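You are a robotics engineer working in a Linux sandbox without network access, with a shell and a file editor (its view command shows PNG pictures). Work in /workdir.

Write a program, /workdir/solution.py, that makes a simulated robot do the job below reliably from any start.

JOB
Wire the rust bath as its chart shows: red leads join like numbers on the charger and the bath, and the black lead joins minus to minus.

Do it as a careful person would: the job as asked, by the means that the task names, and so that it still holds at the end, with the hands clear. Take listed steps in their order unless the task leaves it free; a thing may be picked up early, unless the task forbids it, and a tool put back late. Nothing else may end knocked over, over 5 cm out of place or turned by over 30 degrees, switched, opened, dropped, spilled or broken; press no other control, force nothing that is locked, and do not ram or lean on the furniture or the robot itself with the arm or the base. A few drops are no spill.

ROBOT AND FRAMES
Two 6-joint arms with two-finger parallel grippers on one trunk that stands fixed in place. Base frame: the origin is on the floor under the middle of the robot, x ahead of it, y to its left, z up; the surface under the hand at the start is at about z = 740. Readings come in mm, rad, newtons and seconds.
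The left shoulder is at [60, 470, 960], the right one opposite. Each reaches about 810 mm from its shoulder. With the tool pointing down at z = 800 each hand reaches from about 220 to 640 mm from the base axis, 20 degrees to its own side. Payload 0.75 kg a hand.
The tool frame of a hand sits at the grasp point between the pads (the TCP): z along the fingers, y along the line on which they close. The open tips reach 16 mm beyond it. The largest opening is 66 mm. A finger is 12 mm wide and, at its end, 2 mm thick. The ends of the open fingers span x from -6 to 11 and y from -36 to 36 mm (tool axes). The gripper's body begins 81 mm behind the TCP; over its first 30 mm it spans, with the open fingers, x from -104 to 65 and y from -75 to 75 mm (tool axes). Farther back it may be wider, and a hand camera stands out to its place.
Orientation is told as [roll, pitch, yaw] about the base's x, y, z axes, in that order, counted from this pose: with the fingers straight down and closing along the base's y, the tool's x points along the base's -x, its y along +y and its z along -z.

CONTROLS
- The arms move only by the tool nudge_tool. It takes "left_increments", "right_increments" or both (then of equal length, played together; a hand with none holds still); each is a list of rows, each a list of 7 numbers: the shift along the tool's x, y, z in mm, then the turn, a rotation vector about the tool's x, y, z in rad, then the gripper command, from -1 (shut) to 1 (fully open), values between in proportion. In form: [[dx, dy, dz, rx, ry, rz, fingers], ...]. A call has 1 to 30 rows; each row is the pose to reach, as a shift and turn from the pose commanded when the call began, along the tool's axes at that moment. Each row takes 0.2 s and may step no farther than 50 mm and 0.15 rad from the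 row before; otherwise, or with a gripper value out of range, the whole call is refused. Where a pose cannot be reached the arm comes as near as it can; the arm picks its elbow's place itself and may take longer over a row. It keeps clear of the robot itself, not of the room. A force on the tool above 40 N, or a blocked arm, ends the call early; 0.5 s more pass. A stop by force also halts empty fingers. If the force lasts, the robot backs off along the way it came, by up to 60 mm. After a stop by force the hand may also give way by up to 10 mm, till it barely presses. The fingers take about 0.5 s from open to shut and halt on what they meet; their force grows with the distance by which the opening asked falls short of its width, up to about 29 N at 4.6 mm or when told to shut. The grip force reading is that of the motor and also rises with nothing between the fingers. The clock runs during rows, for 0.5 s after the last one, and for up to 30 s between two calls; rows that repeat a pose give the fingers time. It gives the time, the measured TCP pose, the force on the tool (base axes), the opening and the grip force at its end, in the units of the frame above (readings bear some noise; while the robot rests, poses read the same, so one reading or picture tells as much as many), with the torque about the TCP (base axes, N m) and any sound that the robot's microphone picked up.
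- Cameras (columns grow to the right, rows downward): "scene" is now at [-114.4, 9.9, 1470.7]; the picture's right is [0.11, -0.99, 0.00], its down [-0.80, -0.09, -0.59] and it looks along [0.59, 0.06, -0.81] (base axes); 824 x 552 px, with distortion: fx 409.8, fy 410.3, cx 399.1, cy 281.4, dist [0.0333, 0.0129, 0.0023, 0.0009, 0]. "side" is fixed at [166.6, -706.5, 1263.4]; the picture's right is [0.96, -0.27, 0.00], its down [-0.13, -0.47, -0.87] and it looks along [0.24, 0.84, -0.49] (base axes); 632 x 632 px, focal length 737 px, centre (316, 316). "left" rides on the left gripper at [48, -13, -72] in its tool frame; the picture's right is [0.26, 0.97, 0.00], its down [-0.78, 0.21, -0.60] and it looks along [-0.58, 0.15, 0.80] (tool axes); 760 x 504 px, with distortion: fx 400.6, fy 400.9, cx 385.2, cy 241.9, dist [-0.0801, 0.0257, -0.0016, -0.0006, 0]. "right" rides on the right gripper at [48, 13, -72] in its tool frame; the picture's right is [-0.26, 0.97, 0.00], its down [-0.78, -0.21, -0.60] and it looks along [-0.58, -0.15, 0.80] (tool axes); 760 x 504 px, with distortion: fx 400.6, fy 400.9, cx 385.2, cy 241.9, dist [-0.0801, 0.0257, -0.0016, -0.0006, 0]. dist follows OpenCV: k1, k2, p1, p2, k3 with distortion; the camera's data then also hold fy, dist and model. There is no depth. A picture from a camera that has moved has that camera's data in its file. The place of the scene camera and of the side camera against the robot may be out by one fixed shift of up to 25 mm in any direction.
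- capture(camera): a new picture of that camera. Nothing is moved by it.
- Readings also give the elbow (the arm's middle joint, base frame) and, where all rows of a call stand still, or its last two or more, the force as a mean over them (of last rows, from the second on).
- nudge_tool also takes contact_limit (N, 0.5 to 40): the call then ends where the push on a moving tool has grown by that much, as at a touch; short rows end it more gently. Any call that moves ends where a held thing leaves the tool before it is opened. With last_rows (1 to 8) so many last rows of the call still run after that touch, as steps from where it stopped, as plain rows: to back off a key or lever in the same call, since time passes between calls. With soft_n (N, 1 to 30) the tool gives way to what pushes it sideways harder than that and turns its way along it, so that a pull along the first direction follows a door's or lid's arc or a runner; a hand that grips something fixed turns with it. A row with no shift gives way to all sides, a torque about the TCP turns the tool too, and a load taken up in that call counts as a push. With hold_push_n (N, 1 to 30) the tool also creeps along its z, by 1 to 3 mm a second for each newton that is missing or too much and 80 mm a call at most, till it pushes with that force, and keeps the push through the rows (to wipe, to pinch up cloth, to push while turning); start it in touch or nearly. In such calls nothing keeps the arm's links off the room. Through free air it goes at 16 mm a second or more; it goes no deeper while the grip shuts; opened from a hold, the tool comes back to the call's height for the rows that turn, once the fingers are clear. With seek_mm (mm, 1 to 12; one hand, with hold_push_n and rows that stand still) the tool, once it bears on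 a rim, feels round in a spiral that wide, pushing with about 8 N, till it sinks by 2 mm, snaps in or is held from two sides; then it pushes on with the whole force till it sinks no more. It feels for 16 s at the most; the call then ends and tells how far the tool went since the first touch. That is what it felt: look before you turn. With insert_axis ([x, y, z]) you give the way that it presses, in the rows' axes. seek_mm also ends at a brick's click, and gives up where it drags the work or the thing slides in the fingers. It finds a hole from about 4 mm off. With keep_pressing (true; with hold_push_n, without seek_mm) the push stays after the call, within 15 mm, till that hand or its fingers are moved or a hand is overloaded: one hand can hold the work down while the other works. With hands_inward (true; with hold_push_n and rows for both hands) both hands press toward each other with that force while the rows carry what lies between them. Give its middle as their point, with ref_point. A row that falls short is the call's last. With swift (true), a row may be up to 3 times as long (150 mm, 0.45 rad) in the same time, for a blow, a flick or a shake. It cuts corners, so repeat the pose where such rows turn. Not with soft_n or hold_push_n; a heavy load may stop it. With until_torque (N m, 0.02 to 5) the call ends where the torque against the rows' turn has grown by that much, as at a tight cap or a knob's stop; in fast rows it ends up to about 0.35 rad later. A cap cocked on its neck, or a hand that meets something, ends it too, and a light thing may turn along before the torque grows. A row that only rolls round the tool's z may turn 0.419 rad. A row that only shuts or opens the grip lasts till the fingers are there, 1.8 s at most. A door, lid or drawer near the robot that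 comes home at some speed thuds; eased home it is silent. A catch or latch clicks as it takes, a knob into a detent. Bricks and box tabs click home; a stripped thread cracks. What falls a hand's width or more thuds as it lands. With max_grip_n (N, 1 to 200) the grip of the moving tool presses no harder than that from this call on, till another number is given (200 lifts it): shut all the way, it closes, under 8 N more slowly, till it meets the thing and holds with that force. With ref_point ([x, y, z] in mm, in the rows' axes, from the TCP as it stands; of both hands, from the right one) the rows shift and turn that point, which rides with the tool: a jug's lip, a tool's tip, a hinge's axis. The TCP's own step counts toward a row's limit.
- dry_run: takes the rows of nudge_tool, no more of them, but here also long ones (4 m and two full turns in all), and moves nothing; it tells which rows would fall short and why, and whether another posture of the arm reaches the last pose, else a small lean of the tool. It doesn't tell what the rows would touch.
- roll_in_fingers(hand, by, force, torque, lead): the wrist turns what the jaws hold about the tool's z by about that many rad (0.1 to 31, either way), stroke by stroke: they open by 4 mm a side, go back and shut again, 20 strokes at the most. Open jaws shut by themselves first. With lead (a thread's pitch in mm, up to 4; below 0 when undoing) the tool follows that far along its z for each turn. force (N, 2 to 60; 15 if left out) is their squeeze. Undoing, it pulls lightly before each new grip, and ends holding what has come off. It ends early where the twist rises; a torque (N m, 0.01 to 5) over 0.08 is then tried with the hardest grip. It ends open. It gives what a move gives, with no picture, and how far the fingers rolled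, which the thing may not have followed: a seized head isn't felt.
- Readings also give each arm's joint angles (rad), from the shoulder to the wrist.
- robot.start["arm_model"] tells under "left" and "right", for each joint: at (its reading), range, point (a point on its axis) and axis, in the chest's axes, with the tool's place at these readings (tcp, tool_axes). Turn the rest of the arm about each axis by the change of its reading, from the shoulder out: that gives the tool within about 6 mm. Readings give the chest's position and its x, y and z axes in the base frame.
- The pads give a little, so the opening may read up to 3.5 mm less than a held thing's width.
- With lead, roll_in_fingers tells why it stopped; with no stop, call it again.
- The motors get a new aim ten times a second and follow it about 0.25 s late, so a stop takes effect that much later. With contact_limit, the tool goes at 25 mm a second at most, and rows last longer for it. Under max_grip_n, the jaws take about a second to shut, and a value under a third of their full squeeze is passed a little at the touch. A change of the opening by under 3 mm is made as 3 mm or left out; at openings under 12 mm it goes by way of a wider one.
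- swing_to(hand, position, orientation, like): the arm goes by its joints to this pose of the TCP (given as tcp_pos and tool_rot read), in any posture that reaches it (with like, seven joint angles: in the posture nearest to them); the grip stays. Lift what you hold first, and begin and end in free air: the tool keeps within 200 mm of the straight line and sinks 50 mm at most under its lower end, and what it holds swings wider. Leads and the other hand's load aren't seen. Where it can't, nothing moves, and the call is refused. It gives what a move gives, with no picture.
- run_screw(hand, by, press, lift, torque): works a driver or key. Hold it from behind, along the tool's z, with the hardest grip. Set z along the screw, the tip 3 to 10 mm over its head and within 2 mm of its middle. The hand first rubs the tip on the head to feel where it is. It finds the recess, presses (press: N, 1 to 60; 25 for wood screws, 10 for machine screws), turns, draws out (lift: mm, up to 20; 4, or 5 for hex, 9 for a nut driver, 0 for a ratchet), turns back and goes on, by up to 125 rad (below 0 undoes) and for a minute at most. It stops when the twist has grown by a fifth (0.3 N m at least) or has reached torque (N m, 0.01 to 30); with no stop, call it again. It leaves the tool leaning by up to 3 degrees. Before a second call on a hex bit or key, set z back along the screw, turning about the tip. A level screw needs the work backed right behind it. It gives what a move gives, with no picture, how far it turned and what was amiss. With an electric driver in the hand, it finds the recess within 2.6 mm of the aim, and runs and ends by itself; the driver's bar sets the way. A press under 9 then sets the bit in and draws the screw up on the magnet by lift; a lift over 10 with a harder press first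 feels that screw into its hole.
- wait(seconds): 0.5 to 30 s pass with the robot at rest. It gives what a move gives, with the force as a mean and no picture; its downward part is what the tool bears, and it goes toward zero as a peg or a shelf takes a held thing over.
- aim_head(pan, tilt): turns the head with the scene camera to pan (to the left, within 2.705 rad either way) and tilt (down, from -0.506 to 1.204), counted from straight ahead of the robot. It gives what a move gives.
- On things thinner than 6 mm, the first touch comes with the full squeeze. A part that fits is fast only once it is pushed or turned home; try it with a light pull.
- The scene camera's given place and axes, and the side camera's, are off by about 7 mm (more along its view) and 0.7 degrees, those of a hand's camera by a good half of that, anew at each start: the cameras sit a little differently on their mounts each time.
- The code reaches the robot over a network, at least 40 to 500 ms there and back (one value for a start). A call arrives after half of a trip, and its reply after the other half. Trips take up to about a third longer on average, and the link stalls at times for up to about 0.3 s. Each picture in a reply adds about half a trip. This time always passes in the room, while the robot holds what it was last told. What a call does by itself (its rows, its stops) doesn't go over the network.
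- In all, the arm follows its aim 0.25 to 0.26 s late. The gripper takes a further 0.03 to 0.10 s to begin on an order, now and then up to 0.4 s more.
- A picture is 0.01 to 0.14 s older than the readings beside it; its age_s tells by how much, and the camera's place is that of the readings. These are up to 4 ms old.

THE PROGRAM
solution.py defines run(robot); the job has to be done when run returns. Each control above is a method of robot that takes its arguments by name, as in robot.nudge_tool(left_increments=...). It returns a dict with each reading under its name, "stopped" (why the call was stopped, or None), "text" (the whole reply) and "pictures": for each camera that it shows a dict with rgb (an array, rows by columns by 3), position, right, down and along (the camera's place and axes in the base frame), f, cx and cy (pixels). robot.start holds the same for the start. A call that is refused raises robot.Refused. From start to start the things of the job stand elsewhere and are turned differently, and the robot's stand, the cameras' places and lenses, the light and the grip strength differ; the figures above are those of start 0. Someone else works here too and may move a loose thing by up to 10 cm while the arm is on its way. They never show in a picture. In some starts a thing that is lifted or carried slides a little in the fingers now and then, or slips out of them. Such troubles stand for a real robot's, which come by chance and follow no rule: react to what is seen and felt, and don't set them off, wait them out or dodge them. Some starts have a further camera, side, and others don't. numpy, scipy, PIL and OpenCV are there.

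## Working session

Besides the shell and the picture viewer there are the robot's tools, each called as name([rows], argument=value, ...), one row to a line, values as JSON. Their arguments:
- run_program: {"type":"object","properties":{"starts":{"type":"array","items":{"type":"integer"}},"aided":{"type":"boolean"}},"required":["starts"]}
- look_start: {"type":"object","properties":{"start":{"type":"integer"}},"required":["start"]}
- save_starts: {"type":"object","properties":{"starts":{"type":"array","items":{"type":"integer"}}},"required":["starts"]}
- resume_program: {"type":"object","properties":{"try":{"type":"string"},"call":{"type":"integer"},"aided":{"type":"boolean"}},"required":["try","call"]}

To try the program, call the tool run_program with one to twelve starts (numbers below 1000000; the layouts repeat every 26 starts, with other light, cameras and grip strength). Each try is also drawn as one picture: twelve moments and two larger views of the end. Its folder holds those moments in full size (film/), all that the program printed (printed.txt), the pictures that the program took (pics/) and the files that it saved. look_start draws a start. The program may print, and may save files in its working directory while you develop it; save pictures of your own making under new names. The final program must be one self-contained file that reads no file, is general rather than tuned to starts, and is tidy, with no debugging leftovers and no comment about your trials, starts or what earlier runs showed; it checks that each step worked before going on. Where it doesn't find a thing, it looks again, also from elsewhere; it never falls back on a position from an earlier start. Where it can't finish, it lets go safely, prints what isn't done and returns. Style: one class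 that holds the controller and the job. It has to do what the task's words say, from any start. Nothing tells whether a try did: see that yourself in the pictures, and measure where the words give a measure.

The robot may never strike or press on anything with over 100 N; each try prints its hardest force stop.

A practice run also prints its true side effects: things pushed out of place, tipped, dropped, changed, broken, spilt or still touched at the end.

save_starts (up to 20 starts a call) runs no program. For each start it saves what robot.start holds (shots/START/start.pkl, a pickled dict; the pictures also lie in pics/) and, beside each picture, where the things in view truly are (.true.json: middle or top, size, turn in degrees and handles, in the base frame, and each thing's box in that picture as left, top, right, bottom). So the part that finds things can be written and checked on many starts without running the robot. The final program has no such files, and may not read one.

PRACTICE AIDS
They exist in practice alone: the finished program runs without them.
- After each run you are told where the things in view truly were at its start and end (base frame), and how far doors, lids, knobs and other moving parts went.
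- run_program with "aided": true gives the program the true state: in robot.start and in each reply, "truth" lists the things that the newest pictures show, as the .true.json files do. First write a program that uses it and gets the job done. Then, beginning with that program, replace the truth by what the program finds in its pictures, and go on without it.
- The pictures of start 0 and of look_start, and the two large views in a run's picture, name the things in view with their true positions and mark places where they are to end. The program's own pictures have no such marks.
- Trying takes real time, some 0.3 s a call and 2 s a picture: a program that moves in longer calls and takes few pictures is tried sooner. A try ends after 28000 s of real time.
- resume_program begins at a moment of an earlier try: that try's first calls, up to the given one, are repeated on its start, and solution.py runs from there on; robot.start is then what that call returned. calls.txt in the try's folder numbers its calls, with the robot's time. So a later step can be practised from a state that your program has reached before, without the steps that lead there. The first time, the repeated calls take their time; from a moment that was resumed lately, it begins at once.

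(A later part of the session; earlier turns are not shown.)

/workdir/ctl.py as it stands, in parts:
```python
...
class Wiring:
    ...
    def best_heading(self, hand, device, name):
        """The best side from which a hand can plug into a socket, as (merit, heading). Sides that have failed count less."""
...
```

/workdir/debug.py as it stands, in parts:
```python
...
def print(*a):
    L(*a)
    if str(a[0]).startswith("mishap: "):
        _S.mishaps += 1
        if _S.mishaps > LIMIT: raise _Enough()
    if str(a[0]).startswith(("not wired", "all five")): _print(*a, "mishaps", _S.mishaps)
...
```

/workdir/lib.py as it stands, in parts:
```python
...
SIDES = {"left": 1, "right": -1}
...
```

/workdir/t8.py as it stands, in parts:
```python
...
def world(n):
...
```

View /workdir/v/b.png

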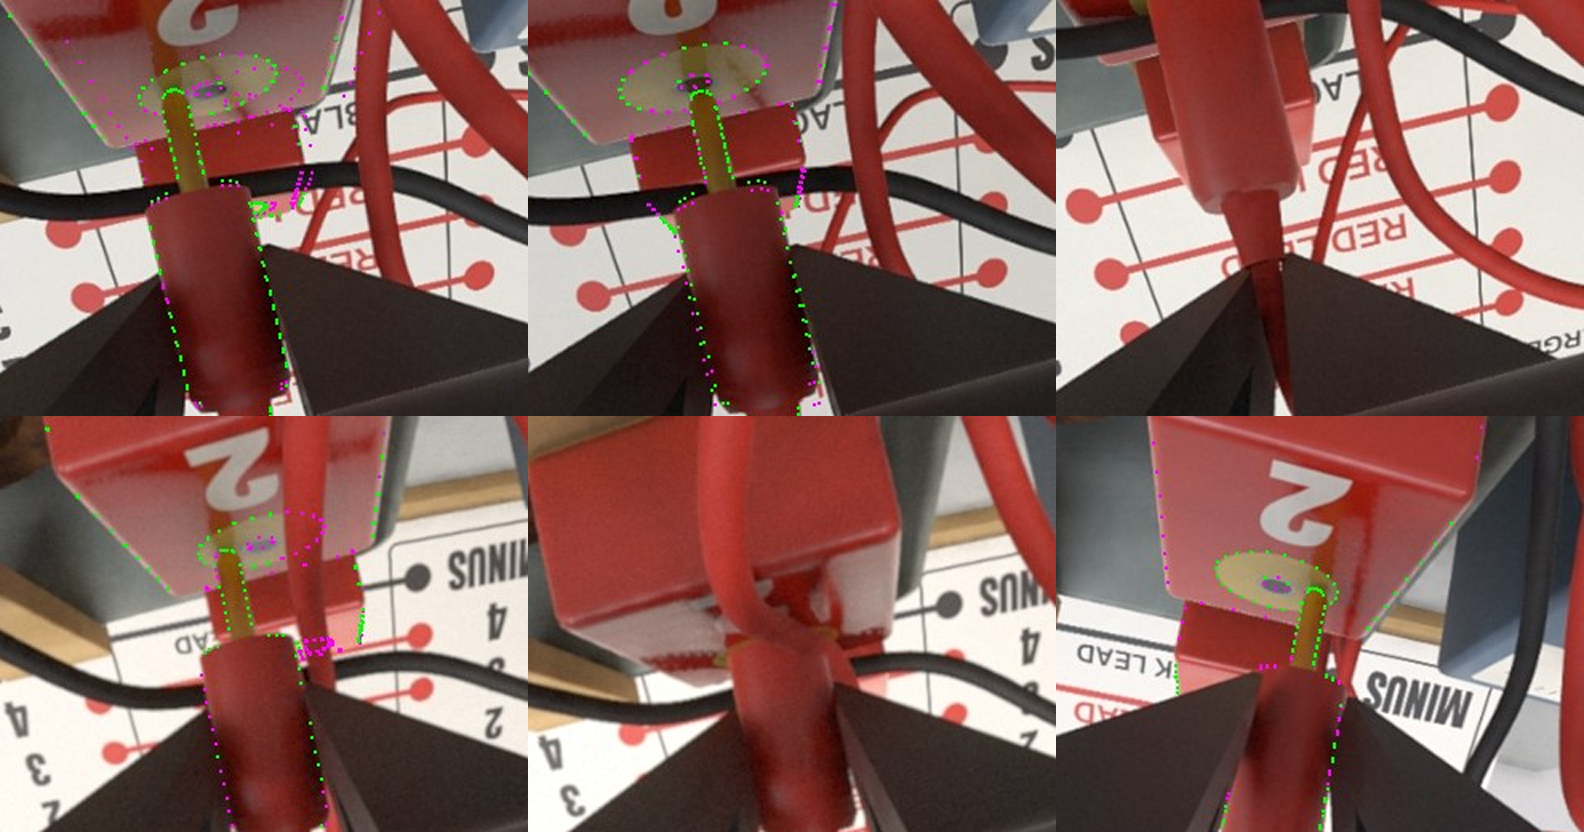

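```bash
cd /workdir; cat > t36.py <<'E'
from t8 import *
for n in range(26):
    w=world(n); c,b=w.devices; o='%2d'%n
    for k in ('1','2','minus','3','4'):
        for d in (c,b):
            w.held=None
            m,h,hand=max((*w.best_heading(h,d,k),h) for h in SIDES); o+=' %s%s:%s%.1f@%-3d'%(d.name[0],k[0],hand[0],m,np.degrees(h-d.heading))
            d.filled[k]=w.plugs[0]
    print(o.replace('0.','.'))
E
python3 t36.py
```

```text
 0 c1:l1.0@0   b1:r.9@14  c2:l.9@14  b2:r1.0@0   cm:l1.0@0   bm:r1.0@0   c3:l.9@14  b3:r.8@7   c4:l.8@7   b4:r1.0@0  
 1 c1:l.9@7   b1:l1.0@0   c2:l.9@14  b2:l1.0@0   cm:l1.0@0   bm:l1.0@0   c3:l.9@14  b3:r.9@7   c4:l.8@0   b4:r1.0@0  
 2 c1:l1.0@0   b1:r1.0@0   c2:l.8@7   b2:r1.0@0   cm:l.7@-22 bm:r1.0@0   c3:l.8@0   b3:r.7@-22 c4:l.7@-7  b4:r.9@-7 
 3 c1:l.9@7   b1:l.9@-7  c2:l.8@22  b2:l1.0@0   cm:l1.0@0   bm:r1.0@0   c3:l.8@22  b3:r.9@7   c4:l.8@0   b4:r1.0@0  
 4 c1:l1.0@0   b1:l.9@-7  c2:l.9@14  b2:l1.0@0   cm:l.7@-14 bm:r1.0@0   c3:l.9@14  b3:r.9@7   c4:l.8@7   b4:r1.0@0  
 5 c1:l.9@7   b1:r.6@22  c2:l.8@22  b2:r.9@7   cm:l1.0@0   bm:r1.0@0   c3:l.8@22  b3:r.7@-22 c4:l.8@0   b4:r1.0@0  
 6 c1:l1.0@0   b1:r.6@14  c2:l.8@22  b2:r1.0@0   cm:l1.0@0   bm:r1.0@0   c3:l.8@22  b3:r.7@-22 c4:l.8@0   b4:r1.0@0  
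 7 c1:l.9@7   b1:l.8@-7  c2:l.9@14  b2:l1.0@0   cm:l1.0@0   bm:r.9@7   c3:l.9@14  b3:r.8@7   c4:l.8@7   b4:r1.0@0  
 8 c1:l1.0@0   b1:r.5@14  c2:l.8@14  b2:r1.0@0   cm:l1.0@0   bm:r1.0@0   c3:l.8@14  b3:r.7@-22 c4:l.8@0   b4:r1.0@0  
 9 c1:l1.0@0   b1:l.4@-22 c2:l.8@22  b2:l.9@-7  cm:l1.0@0   bm:r1.0@0   c3:l.8@22  b3:r.7@7   c4:l.8@0   b4:r1.0@0  
10 c1:l1.0@0   b1:r1.0@0   c2:l.8@22  b2:r1.0@0   cm:l1.0@0   bm:r1.0@0   c3:l.8@22  b3:r.8@7   c4:l.8@0   b4:r1.0@0  
11 c1:l1.0@0   b1:l.6@-14 c2:l.8@14  b2:l1.0@0   cm:l1.0@0   bm:r1.0@0   c3:l.8@14  b3:r.7@-22 c4:l.8@0   b4:r1.0@0  
12 c1:l1.0@0   b1:r.9@7   c2:l.8@22  b2:r1.0@0   cm:l1.0@0   bm:r1.0@0   c3:l.8@22  b3:r.7@-22 c4:l.8@0   b4:r1.0@0  
13 c1:l1.0@0   b1:r.9@14  c2:l.9@15  b2:r1.0@0   cm:l.9@-14 bm:r1.0@0   c3:l.9@15  b3:r.9@7   c4:l.8@0   b4:r1.0@0  
14 c1:l.9@14  b1:l1.0@0   c2:l.8@22  b2:l1.0@0   cm:l1.0@0   bm:r1.0@0   c3:l.8@22  b3:r.9@7   c4:l.8@0   b4:r1.0@0  
15 c1:l1.0@0   b1:l.9@-14 c2:l.9@14  b2:l1.0@0   cm:l1.0@0   bm:r1.0@0   c3:l.9@14  b3:r.7@-22 c4:l.8@7   b4:r1.0@0  
16 c1:l.9@15  b1:l1.0@0   c2:l.9@15  b2:l1.0@0   cm:l1.0@0   bm:l.9@-7  c3:l.9@15  b3:r.9@7   c4:l.8@7   b4:r1.0@0  
17 c1:l.9@7   b1:l.4@-22 c2:l.9@14  b2:l1.0@0   cm:l1.0@0   bm:r.8@14  c3:l.9@14  b3:r.7@7   c4:l.8@7   b4:r1.0@0  
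18 c1:l1.0@0   b1:r.6@14  c2:l.9@15  b2:r1.0@0   cm:l1.0@0   bm:r1.0@0   c3:l.9@15  b3:r.8@-22 c4:l.8@7   b4:r1.0@0  
19 c1:l.9@14  b1:l.9@-7  c2:l.8@22  b2:l1.0@0   cm:l1.0@0   bm:r1.0@0   c3:l.8@22  b3:r.9@7   c4:l.8@0   b4:r1.0@0  
20 c1:l.9@14  b1:l1.0@0   c2:l.8@22  b2:l1.0@0   cm:l1.0@0   bm:l1.0@0   c3:l.8@22  b3:r.9@7   c4:l.8@0   b4:r1.0@0  
21 c1:l.8@22  b1:l1.0@0   c2:l.8@14  b2:l1.0@0   cm:l1.0@0   bm:r1.0@0   c3:l.8@14  b3:r.9@7   c4:l.8@0   b4:r1.0@0  
22 c1:l1.0@0   b1:r.9@7   c2:l.9@14  b2:r1.0@0   cm:l.8@-22 bm:r1.0@0   c3:l.8@7   b3:r.7@-22 c4:l.6@-7  b4:r1.0@0  
23 c1:l1.0@0   b1:l.4@-29 c2:l.9@14  b2:r1.0@0   cm:l1.0@0   bm:r1.0@0   c3:l.9@14  b3:r.8@-22 c4:l.8@0   b4:r1.0@0  
24 c1:l1.0@0   b1:r1.0@0   c2:l.8@22  b2:r1.0@0   cm:l1.0@0   bm:r1.0@0   c3:l.8@22  b3:r.8@7   c4:l.8@0   b4:r1.0@0  
25 c1:l.9@14  b1:l.8@-7  c2:l.8@22  b2:l1.0@0   cm:l1.0@0   bm:l.9@-14 c3:l.8@22  b3:r.6@14  c4:l.8@0   b4:r1.0@0  
```

```bash
cd /workdir && wc -l vis.py dev.py geo.py ctl.py debug.py && cat dev.py && cat build.py
```

```text
  324 vis.py
  135 dev.py
   75 geo.py
 1069 ctl.py
  110 debug.py
 1713 total
from vis import *


def box_outline(eye, low, high, layer, pitch):
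    """The silhouette of a box as seen from eye, all in the box's axes."""
    low, high = np.array(low, float), np.array(high, float)
    parts = []
    for i in range(3):
        j, k = (i + 1) % 3, (i + 2) % 3
        for sj in (-1, 1):
            for sk in (-1, 1):
                a = low.copy()
                a[j], a[k] = (high if sj > 0 else low)[j], (high if sk > 0 else low)[k]
                faces_j, faces_k = sj * (eye[j] - a[j]) > 0, sk * (eye[k] - a[k]) > 0
                if faces_j != faces_k and not (i < 2 and a[2] == low[2]):
                    b = a.copy()
                    a[i], b[i] = low[i] + 3, high[i] - 3
                    ends = (a, b) if (sj * sk > 0) == faces_j else (b, a)
                    parts.append(strip(*ends, max(2, int((high[i] - low[i]) / pitch)), layer))
    return np.vstack(parts) if parts else np.zeros((0, 7))


def rectangle(x0, x1, y0, y1, layer, pitch):
    corners = np.array([(x0, y0, 0), (x1, y0, 0), (x1, y1, 0), (x0, y1, 0), (x0, y0, 0)], float)
    return np.vstack([strip(a, b, int(np.linalg.norm(b - a) / pitch), layer) for a, b in zip(corners, corners[1:])])


def spots(xs, ys, zs, layer, wanted):
    return np.stack(grid(xs, ys, zs), 1), layer, wanted


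def charger_model():
    row, pitch = -15.9, 38.8
    sockets = {name: np.array([row, (2 - i) * pitch, 0]) for i, name in enumerate(("1", "2", "3", "4", "minus"))}

    def outline(eye):
        parts = [box_outline(eye, (-64.4, -99.5, -75), (64.4, 99.5, 0), BLUE, 8), rectangle(19.5, 59.8, -92, -36.7, WHITE, 6)]
        for name, (x, y, _) in sockets.items():
            parts += [circle(x, y, 10.55, DARK if name == "minus" else RED, 24), circle(x, y, 2.2, DARK, 6)]
        return np.vstack(parts)

    reds = np.array([p + d for name, p in sockets.items() if name != "minus" for d in ((6, 0, 0), (-6, 0, 0), (0, 6, 0), (0, -6, 0))])
    groups = [(reds, RED, 1), spots([row], pitch * np.arange(-2.5, 3), [0], BLUE, 1), spots([row - 5, row + 5], [-2 * pitch - 5, -2 * pitch + 5], [0], RED, 0),
              spots([20, 35, 50], [-20, 10, 40, 70, 90], [0], BLUE, 1), spots([22, 34, 46], [-82, -63, -44], [0], WHITE, 1),
              spots([-58], [-90, -57, -19, 19, 57, 90], [0], BLUE, 1), spots([-30, 10, 40], [-112, 112], [0], BLUE, 0), spots([77], [-60, 0, 60], [0], BLUE, 0)]
    return Bag(name="charger", top=820., half=np.array([65., 100.]), solids=[(0, 65, 100, 820)], sockets=sockets, outline=outline,
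               groups=groups, behind_plug=(BLUE, 0, (15, 18, 21, 24)), plain_rings=(12.5, 14), near=(), filled={})


def bath_model():
    sockets = {name: np.array([x, y, 0.]) for name, x, y in (("1", 49, 85), ("2", -40, 85), ("3", 49, -85), ("4", -40, -85), ("minus", -25.1, 0))}

    def outline(eye):
        parts = []
        for name, (x, y, _) in sockets.items():
            parts += [circle(x, y, 9.85, GOLD, 24), circle(x, y, 2.1, DARK, 6),
                      box_outline(eye, (x - 34.5, y - 17.8, -18), (x + 15.4, y + 17.8, 0), DARK if name == "minus" else RED, 6)]
        return np.vstack(parts)

    def around(names, offsets):
        return np.array([sockets[name] + (*d, 0) for name in names for d in offsets])

    ring, block = ((6, 0), (-6, 0), (0, 6), (0, -6)), ((10, 14), (10, -14), (-12, 14), (-12, -14), (-28, 14), (-28, -14))
    groups = [(around(sockets, ring), GOLD, 1), (around("1234", block), RED, 1), (around(["minus"], block[:4]), DARK, 1),
              (around("1234", ((-10, 33), (-10, -33))), RED, 0)]
    return Bag(name="bath", top=846., half=np.array([84., 122.]), solids=[(0, 84, 122, 822), (-5, 71, 104, 846)], sockets=sockets,
               outline=outline, groups=groups, behind_plug=(GOLD, 90, (0, 2)), plain_rings=(6, 8.6), near=("2", "minus"), filled={})


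def uncovered(model, eye, points):
    """Which points of a device are not behind a plug that stands on it; all in the device's axes."""
    clear = np.ones(len(points), bool)
    sight = unit(points - eye)
    for name in model.filled:
        for height in (3, 13, 23, 33):
            middle = model.sockets[name] + height * UP - eye
            clear &= np.linalg.norm(middle - (sight @ middle)[:, None] * sight, axis=1) > 9
    return clear


def device_score(view, model, eye, shifts, turns):
    groups = [(points[uncovered(model, eye, points)], layer, wanted) for points, layer, wanted in model.groups]
    if model.filled:
        stands = [(model.sockets[name] + height * UP, plug.colour) for name, plug in model.filled.items() for height in (10, 18, 26)]
        groups.append((np.array([at for at, _ in stands]), np.array([colour for _, colour in stands]), 1))
    score = 1.0
    for points, layer, wanted in groups:
        px = project(view, points @ turns.transpose(0, 2, 1) + shifts[:, None])
        seen = in_sight(view, px)
        match, unseen = 1 - np.abs(sample(view.paint, layer, px) - wanted), 0.2 * len(points) + 0.1
        score = score * (0.1 + 0.9 * ((match * seen).sum(1) + 0.5 * unseen) / (seen.sum(1) + unseen))
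    return score


def fit_device(view, model, p, R, spread, reaches, pivot):
    eye = R.T @ (view.p - p)
    outline = model.outline(eye)
    depth = (outline[:, :3] @ R.T + p - view.p) @ view.R[:, 2]
    sight = unit(eye - outline[:, :3])
    outline = outline[(depth > 30) & (sight[:, 2] > 0.16) & uncovered(model, eye, outline[:, :3])]

    def pose(x):
        return pivot + x[:3] + turn(x[3:]) @ (p - pivot), turn(x[3:]) @ R

    fit = fit_outline(view, lambda x: placed(outline, *pose(x)), spread, reaches)
    p, R = pose(fit.x)
    discs = {name: fit.good[np.linalg.norm(outline[:, :3] - at, axis=1) < 11].sum() for name, at in model.sockets.items()}
    return Bag(p=p, R=R, discs=discs, score=fit.good.sum() / (fit.shown.sum() + 30))


def find_device(view, model, p, R, span, twist, spread, step, pivot=None):
    """Searches within span (mm) and twist (rad) of a pose for the best fit; turns are about pivot."""
    dx, dy, yaw = grid(*[step * np.arange(-(span // step), span // step + 1)] * 2, np.linspace(-twist, twist, 2 * int(twist / 0.07) + 1))
    shifts, turns, eye = p + np.c_[dx, dy, 0 * dx] @ R.T, R @ turn(yaw[:, None] * UP), R.T @ (view.p - p)
    score = np.concatenate([device_score(view, model, eye, shifts[i:i + 4000], turns[i:i + 4000]) for i in range(0, len(dx), 4000)])
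    score *= 1 - 0.3 * (dx ** 2 + dy ** 2) / (span + 1) ** 2 / 2
    grain = np.linalg.norm(model.sockets["minus"] - eye) / view.f[0]
    reaches = np.clip(np.array([2, 1.4, 0.8, 0.4]) * step / grain, 2, 25).tolist() + [3, 2]
    fits = []
    while len(fits) < 4 and score.max() > 0:
        best = score.argmax()
        fits.append(fit_device(view, model, shifts[best], turns[best], spread, reaches, shifts[best] if pivot is None else pivot))
        score[np.linalg.norm(shifts - shifts[best], axis=1) < 15] = 0
    return max(fits, key=lambda found: found.score)


def cord_near(view, model, name, p, R):
    """Whether something redder or darker crosses the plain surface round a socket of a device at this pose."""
    rings = np.vstack([circle(0, 0, radius, 0, 40)[:, :3] for radius in model.plain_rings])
    px = project(view, p + (model.sockets[name] + rings) @ R.T)
    px = px[in_sight(view, px)]
    if len(px) < 10:
        return False
    red, dark = sample(view.hue, RED, px), sample(view.hue, DARK, px)
    return np.sum(red > np.percentile(red, 30) + 45) + np.sum(dark > np.median(dark) + 40) > 7
import sys
parts=[open('vis.py').read(), open('dev.py').read().replace('from vis import *\n\n\n',''), open('geo.py').read(), open('ctl.py').read()]
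s='\n\n'.join(p.strip('\n')+'\n' for p in parts)
d=s
for a,b in (('shown=in_sight(view, px, 3))','shown=in_sight(view, px, 3), px=px)'),('colour=colour, paint','colour=colour, fit=fit, paint'),('Bag(p=p, R=R, discs','Bag(p=p, R=R, fit=fit, discs'),('Bag(p=p, axis=axis, ends','Bag(p=p, axis=axis, fit=fit, ends')):
    assert d.count(a)==1,a; d=d.replace(a,b)
open('lib.py','w').write(d)
extra=''.join('\n'+a+'\n' for a in sys.argv[1:] if a!='final')
open('solution.py','w').write(s if 'final' in sys.argv else d+open('debug.py').read()+extra)
```

```bash
cd /workdir && sed -n 1,520p ctl.py
```

```text
class Mishap(Exception):
    """A step did not go as it should."""


class Wiring:
    """Joins the charger and the bath, one plug at a time, in an order that keeps the cords off the empty sockets."""

    CHARGER_ORDER = ("minus", "4", "3", "2", "1")
    BATH_ORDER = ("2", "1", "minus", "3", "4")
    SLANT = np.radians(51)
    TRIM = np.radians(45)
    GRAZING = np.radians(58)
    SEAT = np.array([2.4, 0, 13.6])
    SHOVES = ((4, 0, 0), (8, 0, 0), (14, 0, 0), (20, 0, 0), (25, 0, 0), (28, 0, 0), (28, 6, 0), (28, 0, 6), (28, 0, -6), (28, -8, 0),
              (31, 0, 0), (31, 9, 0), (31, 0, 0))
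    LOOKOUTS = np.array([(70, 20, 85, 0.6), (45, 12, 35, 0.25), (20, 8, 13, 0)])

    def __init__(self, robot):
        self.robot = robot
        self.last = robot.start
        self.shoulder = {hand: np.array(self.last["chest position"]) + np.array(self.last["chest axes"]).T
                         @ robot.start["arm_model"][hand]["point"][1] for hand in SIDES}
        self.grip = {hand: 66. for hand in SIDES}
        self.lag = {hand: np.zeros(6) for hand in SIDES}
        self.mount = {}
        for hand in SIDES:
            p, R = self.pose(hand)
            view = make_view(robot.start["pictures"][hand])
            at, axes = R.T @ (view.p - p), R.T @ view.R
            self.mount[hand] = Bag(told_p=at, told_R=axes, p=at, R=axes, quality=0.)
        self.offset = {hand: np.zeros(3) for hand in SIDES}
        self.devices = [charger_model(), bath_model()]
        for device in self.devices:
            device.p, device.heading, device.seen_by = None, 0., {}
            device.balked = {name: [] for name in device.sockets}
        self.plugs = []
        self.ghosts = []
        self.leads = {}
        self.failed = Counter()
        self.held = None
        self.scene = None
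        self.table = np.zeros(CELLS.shape[:2], bool)

    # ---------------------------------------------------------------- moving

    def pose(self, hand):
        return (np.array(self.last[hand + "_tcp_pos"], float),
                Rotation.from_euler("xyz", self.last[hand + "_tool_rot"]).as_matrix() @ STRAIGHT_DOWN)

    def width(self, hand):
        return self.last[hand + "_grip_width"]

    def chain(self, hand, change=np.zeros(6)):
        """The tool's pose on the chest and its Jacobian, with the joints turned by change from their readings."""
        model, angles = self.robot.start["arm_model"][hand], self.last[hand + "_joint angles"]
        R, shift, joints = np.eye(3), np.zeros(3), []
        for i, more in zip(JOINTS, change):
            axis, point = R @ model["axis"][i], R @ model["point"][i] + shift
            joints.append((axis, point))
            swing = turn(axis * (angles[i] + more - model["at"][i]))
            R, shift = swing @ R, swing @ (shift - point) + point
        p = R @ model["tcp"] + shift
        return p, R @ np.transpose(model["tool_axes"]), np.stack([np.r_[np.cross(axis, p - point), axis] for axis, point in joints], 1)

    def joint_step(self, hand, twist):
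        """The turns of the joints that shift and turn the tool by twist."""
        p, R, _ = self.chain(hand)
        goal, step, weight = (p + twist[:3], turn(twist[3:]) @ R), np.zeros(6), np.repeat([1, 200], 3)
        for _ in range(3):
            *pose, J = self.chain(hand, step)
            J = J * weight[:, None]
            step = step + np.linalg.solve(J.T @ J + 25 * np.eye(6), J.T @ (twist_between(pose, goal) * weight))
        return step

    def send(self, hand, poses, origin=None, **options):
        """Plays poses, counted from origin, on one hand."""
        p, R = origin or self.pose(hand)
        fingers = float(np.clip(self.grip[hand] / 33 - 1, -1, 1))
        rows = [[*map(float, R.T @ (q - p)), *map(float, turn_of(R.T @ Q)), fingers] for q, Q in poses]
        try:
            self.last = self.robot.nudge_tool(**{hand + "_increments": rows}, **options)
        except self.robot.Refused as refusal:
            raise Mishap(f"a move was refused: {refusal}")
        if self.last["stopped"]:
            self.lag[hand] = PLAY * [0, 1, 0, 0, 0, 0]
        if self.held and "snap" in self.last["text"]:
            self.held.home = True
        if self.held and self.held.hand == hand and self.width(hand) < 8 and not (self.held.stands or self.held.home):
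            self.held.plug.p, self.held.plug.seen = np.r_[self.pose(hand)[0][:2], LYING], False
            self.held = None
            raise Mishap("the plug slipped out of the fingers")
        if self.last["stopped"]:
            raise Mishap(f"the {hand} arm was stopped: {self.last['stopped']}")

    def angles(self, hand, p, R):
        """Heading, lean and roll of a pose, with the heading counted round from the way the arm points."""
        heading, roll, lean = Rotation.from_matrix(R @ STRAIGHT_DOWN).as_euler("ZXY")
        arm = heading_of(p - 200 * R[:, 2] - self.shoulder[hand])
        return np.array([arm + wrapped(heading - arm), -lean, roll])

    def path(self, hand, start, goal, step):
        """Poses from start to goal: in a straight line, or bowed toward the shoulder and upward as reach, room and cord ask."""
        a, b = self.angles(hand, *start), self.angles(hand, *goal)
        inward, far = level(heading_of(self.shoulder[hand] - (start[0] + goal[0]) / 2)), np.linalg.norm(goal[0] - start[0])

        def comfort(poses):
            return np.min([(self.ease(hand, p, R), self.room(hand, p - self.offset[hand], R, self.grip[hand]) / 100,
                            self.slack(p - self.offset[hand]) / 400) for p, R in poses], 0)

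        enough, paths = np.minimum(comfort([start, goal]), 0.3) - [0.12, 0.04, 0.03], []
        for bow in sorted((x * inward + z * UP for x in (0, 30, 60, 100) for z in (0, 35, 70, 110)), key=np.linalg.norm):
            n = int(max((far + 3 * np.linalg.norm(bow)) / step, np.linalg.norm(b - a) / 0.115)) + 1
            poses = [(start[0] + k * (goal[0] - start[0]) + bow * np.sin(np.pi * k), tool_axes(*(a + k * (b - a))))
                     for k in np.arange(1, n + 1) / n]
            spare = (comfort(poses) - enough).min()
            if spare >= 0 or (far < 100 and np.linalg.norm(b - a) < 0.5):
                return poses
            paths.append((spare - np.linalg.norm(bow) / 1000, poses))
        return max(paths, key=lambda path: path[0])[1]

    def move(self, hand, p, R, within=None, step=35.):
        """Goes straight to a pose through free air, then corrects on the readings till it is within so many mm."""
        for _ in range(6):
            poses = [self.pose(hand)] + self.path(hand, self.pose(hand), (p, R), step)
            if len(poses) <= 3:
                self.creep(hand, p, R)
            else:
                self.send(hand, poses[1:21])
                self.lag[hand] = PLAY * np.sign(self.joint_step(hand, 0.2 * twist_between(*poses[:21][-2:])))
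            if len(poses) <= 21:
                break
        for _ in range(5):
            miss = twist_between(self.pose(hand), (p, R))
            if np.linalg.norm(miss[:3]) > 45 or np.linalg.norm(miss[3:]) > 0.25:
                raise Mishap(f"the {hand} arm fell short")
            if not within or np.linalg.norm(miss * [1, 1, 0.5, 100, 100, 100]) < within:
                break
            self.creep(hand, p, R)

    def creep(self, hand, p, R, free=True, push=0., drag=np.zeros(3)):
        """A short, exact move. Each joint is told to go further by the lag of its friction, and by what it gives under a
        downward push and a sideways drag (N) on the held plug. In free air that lag is known anew for each joint that moves."""
        start, lag, J = self.pose(hand), self.lag[hand], self.chain(hand)[2]
        step = self.joint_step(hand, twist_between(start, (p, R)))
        way = step + self.joint_step(hand, np.r_[-2 * np.sign(push) * UP, 0, 0, 0])
        lead = np.where(np.abs(way) > 0.0008, np.sign(way) * PLAY, np.clip(lag, -PLAY, PLAY))
        if push:
            lead = lead + J.T @ np.r_[drag - push * UP, np.cross(R @ (self.held.p + TIP * self.held.axis), -push * UP)] / STIFFNESS
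        knots = [lag, lead, lead + step]
        changes = [a + k * (b - a) for a, b in zip(knots, knots[1:])
                   for n in [int(np.linalg.norm(J @ (b - a) * np.repeat([1, 150], 3)) / (5 if push else 14)) + 1] for k in np.arange(1, n + 1) / n]
        self.send(hand, [self.chain(hand, change)[:2] for change in changes[-30:]], self.chain(hand, lag)[:2])
        moved = -self.joint_step(hand, twist_between(self.pose(hand), start))
        lag = lead + step - moved
        self.lag[hand] = np.where(np.abs(moved) > 0.0026, np.sign(moved) * PLAY, np.clip(lag, -PLAY, PLAY)) if free else lag

    def lower(self, hand, p, R, doubt):
        """Lowers the hand on the vertical through p till it rests lightly on something, which is due within doubt mm of p.

        Returns how high above p it stands."""
        now = self.pose(hand)[0][2] - p[2]
        for height in np.arange(doubt + 4, -doubt - 5, -2.5):
            if height < now - 1:
                self.creep(hand, p + height * UP, R, free=height > doubt)
                before, now = now, self.pose(hand)[0][2] - p[2]
                if now > max(height + 2.2, before - 1.2) and (now < doubt + 1 or self.last[hand + "_force"][2] > 12):
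                    break
        return now

    def bear(self, hand, R, push):
        """Presses the held plug down with push (N) till it sinks no further."""
        line = self.pose(hand)[0]
        for _ in range(6):
            before = self.pose(hand)[0][2]
            self.creep(hand, np.r_[line[:2], before], R, free=False, push=push)
            if self.pose(hand)[0][2] > before - 0.7:
                break

    def set_grip(self, hand, width, force=200.):
        self.grip[hand] = width
        self.send(hand, [self.pose(hand)] * 3, max_grip_n=force)

    def park(self, hand):
        home = np.array([300., 430 * SIDES[hand], 1030])
        p, R = self.pose(hand)
        if np.linalg.norm(p - home) < 40:
            return
        try:
            if p[2] < 930:
                self.move(hand, np.r_[p[:2] - unit(p[:2] - self.shoulder[hand][:2]) * (p[0] > 380) * 30, 950], R)
            self.grip[hand] = 66.
            self.move(hand, home, STRAIGHT_DOWN, step=45.)
        except Mishap:
            try:
                self.last = self.robot.swing_to(hand=hand, position=home.tolist(), orientation=[0., 0., 0.],
                                                like=list(self.robot.start[hand + "_joint angles"]))
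            except self.robot.Refused as refusal:
                raise Mishap(f"the {hand} arm can't get clear: {refusal}")

    # ---------------------------------------------------------------- reach and room

    def ease(self, hand, p, R):
        """How far the arm stays from its limits at a pose: at least 1 when at ease, below 0 when it can't get there."""
        upper, fore = 305.9, 300.
        wrist = p - 200 * R[:, 2] - self.shoulder[hand]
        far = np.linalg.norm(wrist)
        if not 150 < far < 600:
            return -1 - abs(far - 600) / 100
        out, rise = level(heading_of(wrist)), np.arcsin(wrist[2] / far)
        shoulder = rise + np.arccos((upper ** 2 + far ** 2 - fore ** 2) / (2 * upper * far))
        slope = rise - np.arccos((fore ** 2 + far ** 2 - upper ** 2) / (2 * fore * far))
        forearm, side, z = out * np.cos(slope) + UP * np.sin(slope), np.cross(UP, out), R[:, 2]
        hinge = unit(np.cross(forearm, z))
        bend = np.arccos(np.clip(forearm @ z, -1, 1))
        twist = np.arctan2(z @ side, z @ np.cross(side, forearm))
        spin = np.arctan2(R[:, 1] @ np.cross(z, hinge), R[:, 1] @ hinge)
        facing = wrapped(heading_of(np.cross(R[:, 1], UP)) - heading_of(wrist))
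        return min((598 - far) / 40, (shoulder - 0.2) / 0.1, (bend - 0.2) / 0.25, (2.12 - bend) / 0.15,
                   (2.75 - abs(twist)) / 0.3, (2.85 - max(abs(spin), abs(facing))) / 0.3)

    def socket(self, device, name):
        return device.p + turn(UP * device.heading) @ device.sockets[name]

    def slack(self, p):
        """How much cord is to spare with the held plug at p."""
        mate = self.held and self.held.plug.mate
        return CORD - np.linalg.norm(p - (self.socket(*mate.socket) + 30 * UP if mate.socket else mate.p)) if mate else CORD

    def room(self, hand, p, R, width, but=None):
        """The gap between the gripper and the fixed or standing things, leaving aside the plug or device that it works on;
        p is in the scene camera's reckoning."""
        local, finger = gripper_points(hand, width)
        points = local @ R.T + p
        gaps = [3 * (points[~finger, 2].min() - TABLE - 7),
                box_distance(points + self.offset[hand], np.array([-130., 0, 633]), 0, [300, 900, 200]).min() - 5]
        for device in self.devices:
            if device.p is None:
                continue
            doubt = -5 if device is but else 0.08 * np.linalg.norm(local - [0, 0, 15], axis=1)
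            for x, deep, wide, top in device.solids:
                centre = device.p + x * level(device.heading) + (top - 100 - device.top) * UP
                resting = finger * any(plug is but and plug.p[2] > top for plug in self.plugs)
                gaps.append((box_distance(points, centre, device.heading, [deep, wide, 100]) - doubt + 16 * resting).min())
            gaps += [box_distance(points, self.socket(device, name) + UP * 20, 0, [7, 7, 22]).min() for name in device.filled]
            gaps.append(box_distance(points, np.array([device.p[0] + 240, 0, 850]), 0, [100, 900, 180]).min())
        for plug in self.plugs:
            if plug.socket is None and plug.seen and plug is not but and points[:, 2].min() < plug.p[2] + 33:
                gaps.append(box_distance(points, plug.p, heading_of(plug.axis), [14, 6, 6]).min() + 7)
        return min(gaps)

    def grasp(self, p, axis, slant, roll, flip=False):
        """The pose and the opening that take a lying plug, with the fingers at slant to its axis and their tips on the table."""
        R = tool_axes(heading_of(axis) + np.pi * (not flip), slant - np.pi / 2, roll)
        width = 31 - 22 * abs(roll)
        low = -np.min(np.stack(grid((-1.6, 8.3), (-width / 2 - 2, width / 2 + 2), [15]), 1) @ R[2])
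        rise = unit(UP - R[:, 1] * R[2, 1])
        return p - axis * (10 if slant < 1.1 else 1) + rise * (low - 7.5) / rise[2], R, width

    def grasp_merit(self, hand, plug, p, axis, style):
        q, R, width = self.grasp(p, axis, *style)
        merit = min(1, *(self.ease(hand, q + self.offset[hand] + UP * up, R) for up in (0, 90)))
        return min(merit, (self.room(hand, q, R, width, plug) - 2) / 12) if merit > 0 else merit

    def sure_merit(self, hand, plug, p, axis, slant, swing):
        """The merit of a grasp for plugging that still holds if the plug lies turned by swing, either way."""
        merit = 1.
        for angle in (0, swing, -swing):
            if merit > 0:
< truncated lines 269-290 >
..."How well a hand can plug into a socket while it faces heading: up to 1, and below 0 if it can't."""
        held = self.held or Bag(p=np.array([4., 0, 12]), axis=np.array([np.sin(self.GRAZING), 0, np.cos(self.GRAZING)]))
        socket, lean = self.socket(device, name), self.excess(held)
        stages = [(0, 0, -16, 0), (0, 6, 0, lean), (28, 0, 0, lean), *(self.LOOKOUTS[1:] + [0, 0, 0, lean])]
        poses = [self.plugging_pose(hand, socket, heading, held, *stage) for stage in stages]
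        twisted = [self.plugging_pose(hand, socket, heading + twist, held, 0, 0, -10) for twist in (-0.07, 0.07)]
        known = device.seen_by.get(hand)
        shift = known.wrist if known else self.offset[hand] + 12 * flat(socket - self.shoulder[hand])
        return min(1, *(self.ease(hand, p + shift, R) for p, R in poses + twisted),
                   *((self.room(hand, p, R, 26, device) - 1) / 8 for p, R in poses))

    def best_heading(self, hand, device, name):
        """The best side from which a hand can plug into a socket, as (merit, heading). Sides that have failed count less."""
        ways = []
        for aside in np.radians(np.arange(-67.5, 68, 7.5)):
            merit = self.heading_merit(hand, device, name, device.heading + aside)
            likeness = max((np.exp(-((aside - failed) / 0.3) ** 2) for failed in device.balked[name]), default=0)
            ways.append((min(merit, merit * (1 - 0.4 * abs(aside)) * (1 - 0.6 * likeness)), device.heading + aside))
        return max(ways)

    # ---------------------------------------------------------------- looking

    def look(self, hand):
        """A picture of a hand's camera, placed by the fingers that it sees."""
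        view, mount, width = make_view(self.robot.capture(camera=hand)["pictures"][hand]), self.mount[hand], self.width(hand)
        R = view.R @ mount.told_R.T
        p = view.p - R @ mount.told_p
        if mount.quality < 0.9 and width > 25:
            view.p, view.R = mount.told_p, mount.told_R
            fingers = finger_outline(width)
            fit = fit_outline(view, lambda x: placed(fingers, x[:3] + view.p - turn(x[3:]) @ view.p, turn(x[3:])),
                              [4, 4, 4, .005, .005, .005], [40, 30, 20, 10, 5, 3, 2])
            if fit.good.mean() > max(mount.quality, 0.4):
                back = turn(-fit.x[3:])
                mount.p, mount.R, mount.quality = mount.told_p - back @ fit.x[:3], back @ mount.told_R, fit.good.mean()
        view.p, view.R, view.tcp = p + R @ mount.p, R @ mount.R, p
        view.hidden = finger_mask(view, p, R, width)
        return view

    def open_table(self, eye, spots, margin=4.):
        """Which spots lie before or beside the devices, and are not covered by them as seen from eye."""
        free = spots[:, 0] < max(device.p[0] for device in self.devices) + 70
        for device in self.devices:
            for z in np.linspace(LYING, device.top, 6):
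                at = spots + (eye - spots) * (z - LYING) / (eye[2] - LYING)
                free &= box_distance(at, device.p, device.heading, [*device.half, 200]) > margin - 12 * (z > LYING)
        return free

    def find_devices(self, view):
        for device in self.devices:
            guess = (np.array([520, 50, device.top]), np.eye(3), 300) if device.p is None else (device.p, turn(UP * device.heading), 130)
            found = find_device(view, device, *guess, 0.55, [8, 8, .5, .005, .005, .08], 8)
            if found.score < 0.3:
                raise Mishap(f"the {device.name} is not in sight")
            for known in device.seen_by.values():
                known.p = known.p + found.p - device.p
            device.p, device.heading = found.p, heading_of(found.R[:, 0])

    def loose_plugs(self, view, lift, shift=np.zeros(3)):
        """The plugs that lie on the table or on the charger; shift is where the view's camera takes the scene camera's origin to be."""
        charger, eye = self.devices[0], view.p - shift
        seen = lying_plugs(view, LYING, lift, lambda spots: self.open_table(eye, spots - shift))
        seen += lying_plugs(view, charger.top + 7.5, lift, lambda spots: box_distance(spots - shift, charger.p, charger.heading, [*charger.half, 99]) < 0)
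        standing = [self.socket(device, name) + 18 * UP for device in self.devices for name in device.filled]
        return [plug for plug in seen if plug.edges > 0.55 and plug.paint > 0.22
                and all(np.linalg.norm(np.cross(p - eye, unit(plug.p - shift - eye))) > 15 for p in standing)]

    def looks_empty(self, device, name):
        """Whether the scene picture shows the bare device where a plug in this socket would hide it."""
        at, (colour, green, heights) = self.socket(device, name), device.behind_plug
        up, aside = grid(heights, (-3, 0, 3))
        px = project(self.scene, at + up[:, None] * UP + aside[:, None] * unit(np.cross(at - self.scene.p, UP)))
        return sample(self.scene.paint, colour, px).mean() > 0.85 and sample(self.scene.edge, GREEN, px).mean() > green

    def survey(self):
        """With the hands out of the way, finds the devices and the loose plugs, and checks the plugged ones."""
        for hand in sorted(SIDES, key=lambda hand: self.pose(hand)[0][2]):
            self.park(hand)
        if self.scene is None:
            self.last = self.robot.aim_head(pan=0.1, tilt=0.9)
        self.scene = make_view(self.robot.capture(camera="scene")["pictures"]["scene"])
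        self.find_devices(self.scene)
        seen = [fit for fit in self.loose_plugs(self.scene, 0.5) if all(np.linalg.norm(fit.p - p) > 12 for p in self.ghosts) or fit.edges > 0.85]
        for plug in self.plugs:
            plug.seen = False
            surplus = (sum(fit.colour == plug.colour and fit.edges > 0.7 and fit.paint > 0.4 for fit in seen)
                       - sum(other.colour == plug.colour and other.socket is None for other in self.plugs))
            if plug.socket and surplus > 0 and self.looks_empty(*plug.socket):
                print(f"the plug is out of socket {plug.socket[1]} of the {plug.socket[0].name}")
                del plug.socket[0].filled[plug.socket[1]]
                plug.p, plug.socket, plug.stirred = self.socket(*plug.socket), None, True
        self.follow(seen)
        self.table |= self.spanned()

    def spanned(self):
        """The cells between the things that stand and lie on the table."""
        points = [device.p + turn(UP * device.heading) @ [0, side * device.half[1], 0] for device in self.devices for side in (1, -1)]
        points += [plug.p + s * plug.axis for plug in self.plugs if plug.socket is None and plug.seen for s in (-24, 30)]
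        hull = cv2.convexHull(np.stack(cell_of(np.array(points))[::-1], 1).astype(np.int32))
        return cv2.fillConvexPoly(np.zeros(self.table.shape, np.uint8), hull, 1).astype(bool)

    def follow(self, seen):
        """Matches the plugs in a picture to those that are missing, which stay about where they were unless their lead was
        handled; the rest are new."""
        loose = [plug for plug in self.plugs if plug.socket is None and not plug.seen]
        cost = np.array([[(np.sqrt(np.linalg.norm(a.p - b.p)) + 3 * (1 - a.axis @ b.axis)) * (0.4 if a.stirred else 1)
                          + 1000 * (a.colour != b.colour) - 8 * b.edges - 6 * (a.stirred or not a.missed) for b in seen]
                         for a in loose]).reshape(len(loose), len(seen))
        new = set(range(len(seen)))
        for i, j in zip(*linear_sum_assignment(np.minimum(cost, 0))):
            if cost[i, j] < 0:
                plug, fit = loose[i], seen[j]
                plug.sure &= not plug.stirred and fit.edges < 0.8 and np.linalg.norm(plug.p - fit.p) < 50
                if not plug.sure:
                    plug.p, plug.axis = fit.p, flat(fit.axis)
                plug.seen, plug.stirred = True, False
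                new.remove(j)
        for plug in loose:
            plug.missed = not plug.seen
        for plug in (seen[j] for j in new):
            if sum(known.colour == plug.colour for known in self.plugs if known.mate) < (8 if plug.colour == RED else 2):
                self.plugs.append(Bag(p=plug.p, axis=flat(plug.axis), colour=plug.colour, seen=True, missed=False, stirred=False,
                                      sure=False, mate=None, socket=None, home=False, tried=[], laid=[]))
        self.pair()
        if sum(plug.mate is not None for plug in self.plugs) == 10:
            self.plugs = [plug for plug in self.plugs if plug.mate]

    def pair(self):
        """Finds out which plugs are the two ends of one lead, which lies stretched across the table, by following the cords."""
        for colour in (RED, DARK):
            single = [plug for plug in self.plugs if plug.mate is None and plug.colour == colour and plug.seen]
            left = [i for i, plug in enumerate(single) if plug.axis[1] > 0]
            right = [i for i, plug in enumerate(single) if plug.axis[1] <= 0]
            if not left or not right:
                continue
            length = cord_lengths(self.scene, np.array([plug.p - 28 * plug.axis for plug in single]), colour)
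            spans = np.array([[single[i].p - single[j].p for j in right] for i in left])
            fits = (np.abs(spans[..., 0]) < 200) & (380 < spans[..., 1]) & (spans[..., 1] < 590)
            for i, j in zip(*linear_sum_assignment(length[left][:, right] + 0.03 * spans[..., 0] ** 2 + 1e6 * ~fits)):
                if fits[i, j]:
                    single[left[i]].mate, single[right[j]].mate = single[right[j]], single[left[i]]

    def match(self, hand, seen):
        """Tells which of the known plugs each one in a hand's picture is (or None), by the pattern that they make."""
        known = [plug for plug in self.plugs if plug.socket is None and plug.seen]
        trust = np.array([plug.edges * ramp(np.linalg.norm((plug.p - self.pose(hand)[0])[:2]), 240, 120) for plug in seen])
        best = (0., [None] * len(seen))
        for shift in [a.p - b.p for a in seen for b in known if a.colour == b.colour]:
            off = np.linalg.norm((shift - self.offset[hand])[:2])
            gaps = np.array([[np.linalg.norm((a.p - b.p - shift)[:2]) + 99 * (a.colour != b.colour) + 20 * (1 - a.axis @ b.axis)
                              for b in known] for a in seen])
            merit = trust @ np.maximum(1 - gaps.min(1) / 18, 0) + 0.8 - off / 40
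            if off < 60 and merit > best[0]:
                best = (merit, [known[gap.argmin()] if gap.min() < 14 else None for gap in gaps])
        return best[1]

    def spot(self, hand, plug):
        """Finds a plug in the picture of a hand above it."""
        seen = [other for other in lying_plugs(self.look(hand), plug.p[2]) if other.edges > 0.5 and other.paint > 0.15]
        matches = self.match(hand, seen)
        for other, known in zip(seen, matches):
            if known is plug:
                return other
        for other, known in zip(seen, matches):
            at = np.r_[(other.p - self.offset[hand])[:2], plug.p[2]]
            if known is None and other.colour == plug.colour and other.edges > 0.62 and np.linalg.norm(at - plug.p) < 50:
                plug.p, plug.axis, plug.sure = at, flat(other.axis), True
                raise Mishap("the plug lies otherwise than it seemed")
        plug.sure = False
        self.ghosts.append(plug.p)
        raise Mishap("the plug is not where it was")

    def viewpoint(self, spot):
        """The merit, the hand and the pose for a look at a spot of the table from nearly straight above."""
        views = []
        for hand in SIDES:
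            for aside, lean in zip(*grid(np.arange(-1.5, 1.6, 0.5), (-0.45, -0.2, 0.05))):
                R = tool_axes(heading_of(spot - self.shoulder[hand]) + aside, lean)
                p = spot - R @ [-72, 0, 190]
                merit = min(1, self.ease(hand, p + self.offset[hand], R), (self.room(hand, p, R, 66) - 25) / 20)
                views.append((merit * (0.5 - lean - 0.15 * abs(aside)), hand, p + self.offset[hand], R))
        return max(views, key=lambda view: view[0])

    def search(self, near, found):
        """Looks over the table with the hands' cameras, from near outward, till found() holds."""
        middle = np.mean([device.p for device in self.devices], 0)
        spots = np.stack(grid((200, middle[0] - 150, middle[0]), middle[1] + np.arange(-300, 301, 200), [LYING]), 1)
        for spot in [np.r_[near[:2], LYING], *sorted(spots, key=lambda spot: np.linalg.norm(spot - near))]:
            merit, hand, p, R = self.viewpoint(spot)
            if merit <= 0:
                continue
            self.park(next(other for other in SIDES if other != hand))
            self.move(hand, np.r_[p[:2], max(p[2], 980)], R)
            self.move(hand, p, R)
            seen = self.loose_plugs(self.look(hand), 6., self.offset[hand])
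            new = [plug for plug, known in zip(seen, self.match(hand, seen)) if known is None]
            for plug in new:
                plug.p = np.r_[(plug.p - self.offset[hand])[:2], LYING if plug.p[2] < 790 else self.devices[0].top + 7.5]
            self.follow(new)
            if found():
                return self.park(hand)
        self.ghosts = []
        raise Mishap("a plug is nowhere to be seen")

    def gauge(self, view, anew=False):
        """Measures how the plug sits in the fingers, and hides it in the view."""
        held, mount, colour = self.held, self.mount[self.held.hand], self.held.plug.colour
        own = Bag(**{**vars(view), "p": mount.p, "R": mount.R, "edge": view.hue})
        own.hidden = finger_mask(own, np.zeros(3), np.eye(3), self.width(held.hand) + 1, [-SIDES[held.hand]])
        best = fit_held(own, held.p, held.axis, colour)
        if anew or best.ends < 0.7:
            moved = fit_held(own, held.p * [1, 0, 1], unit(held.axis * [1, 0, 1]), colour, search=True)
            if moved.match > best.match + (-0.05 if anew or best.match < 0.38 else 0.12):
                best = moved
        if best.match < 0.38:
            raise Mishap("the plug does not sit well in the fingers")
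        held.p, held.axis = best.p, best.axis
        outline = project(own, plug_outline(own.p, held.p, held.axis, colour)[:, :3])
        view.hidden |= cv2.fillConvexPoly(np.zeros(view.hidden.shape, np.uint8), cv2.convexHull(outline.round().astype(np.int32)), 1).astype(bool)

    def lift(self, p):
        """Lifts the held plug off the table and measures how it sits."""
        hand = self.held.hand
        self.move(hand, p, self.pose(hand)[1], step=25.)
        self.gauge(self.look(hand), anew=True)

    def sight(self, hand, device, name, *spans):
        """Finds a device in a hand's picture, within the least of these spans (mm) that holds it. Its top is level, which
        tells how the hand truly stands. Notes any cord at the socket, and tells whether it saw the device."""
        view = self.look(hand)
        self.gauge(view)
```

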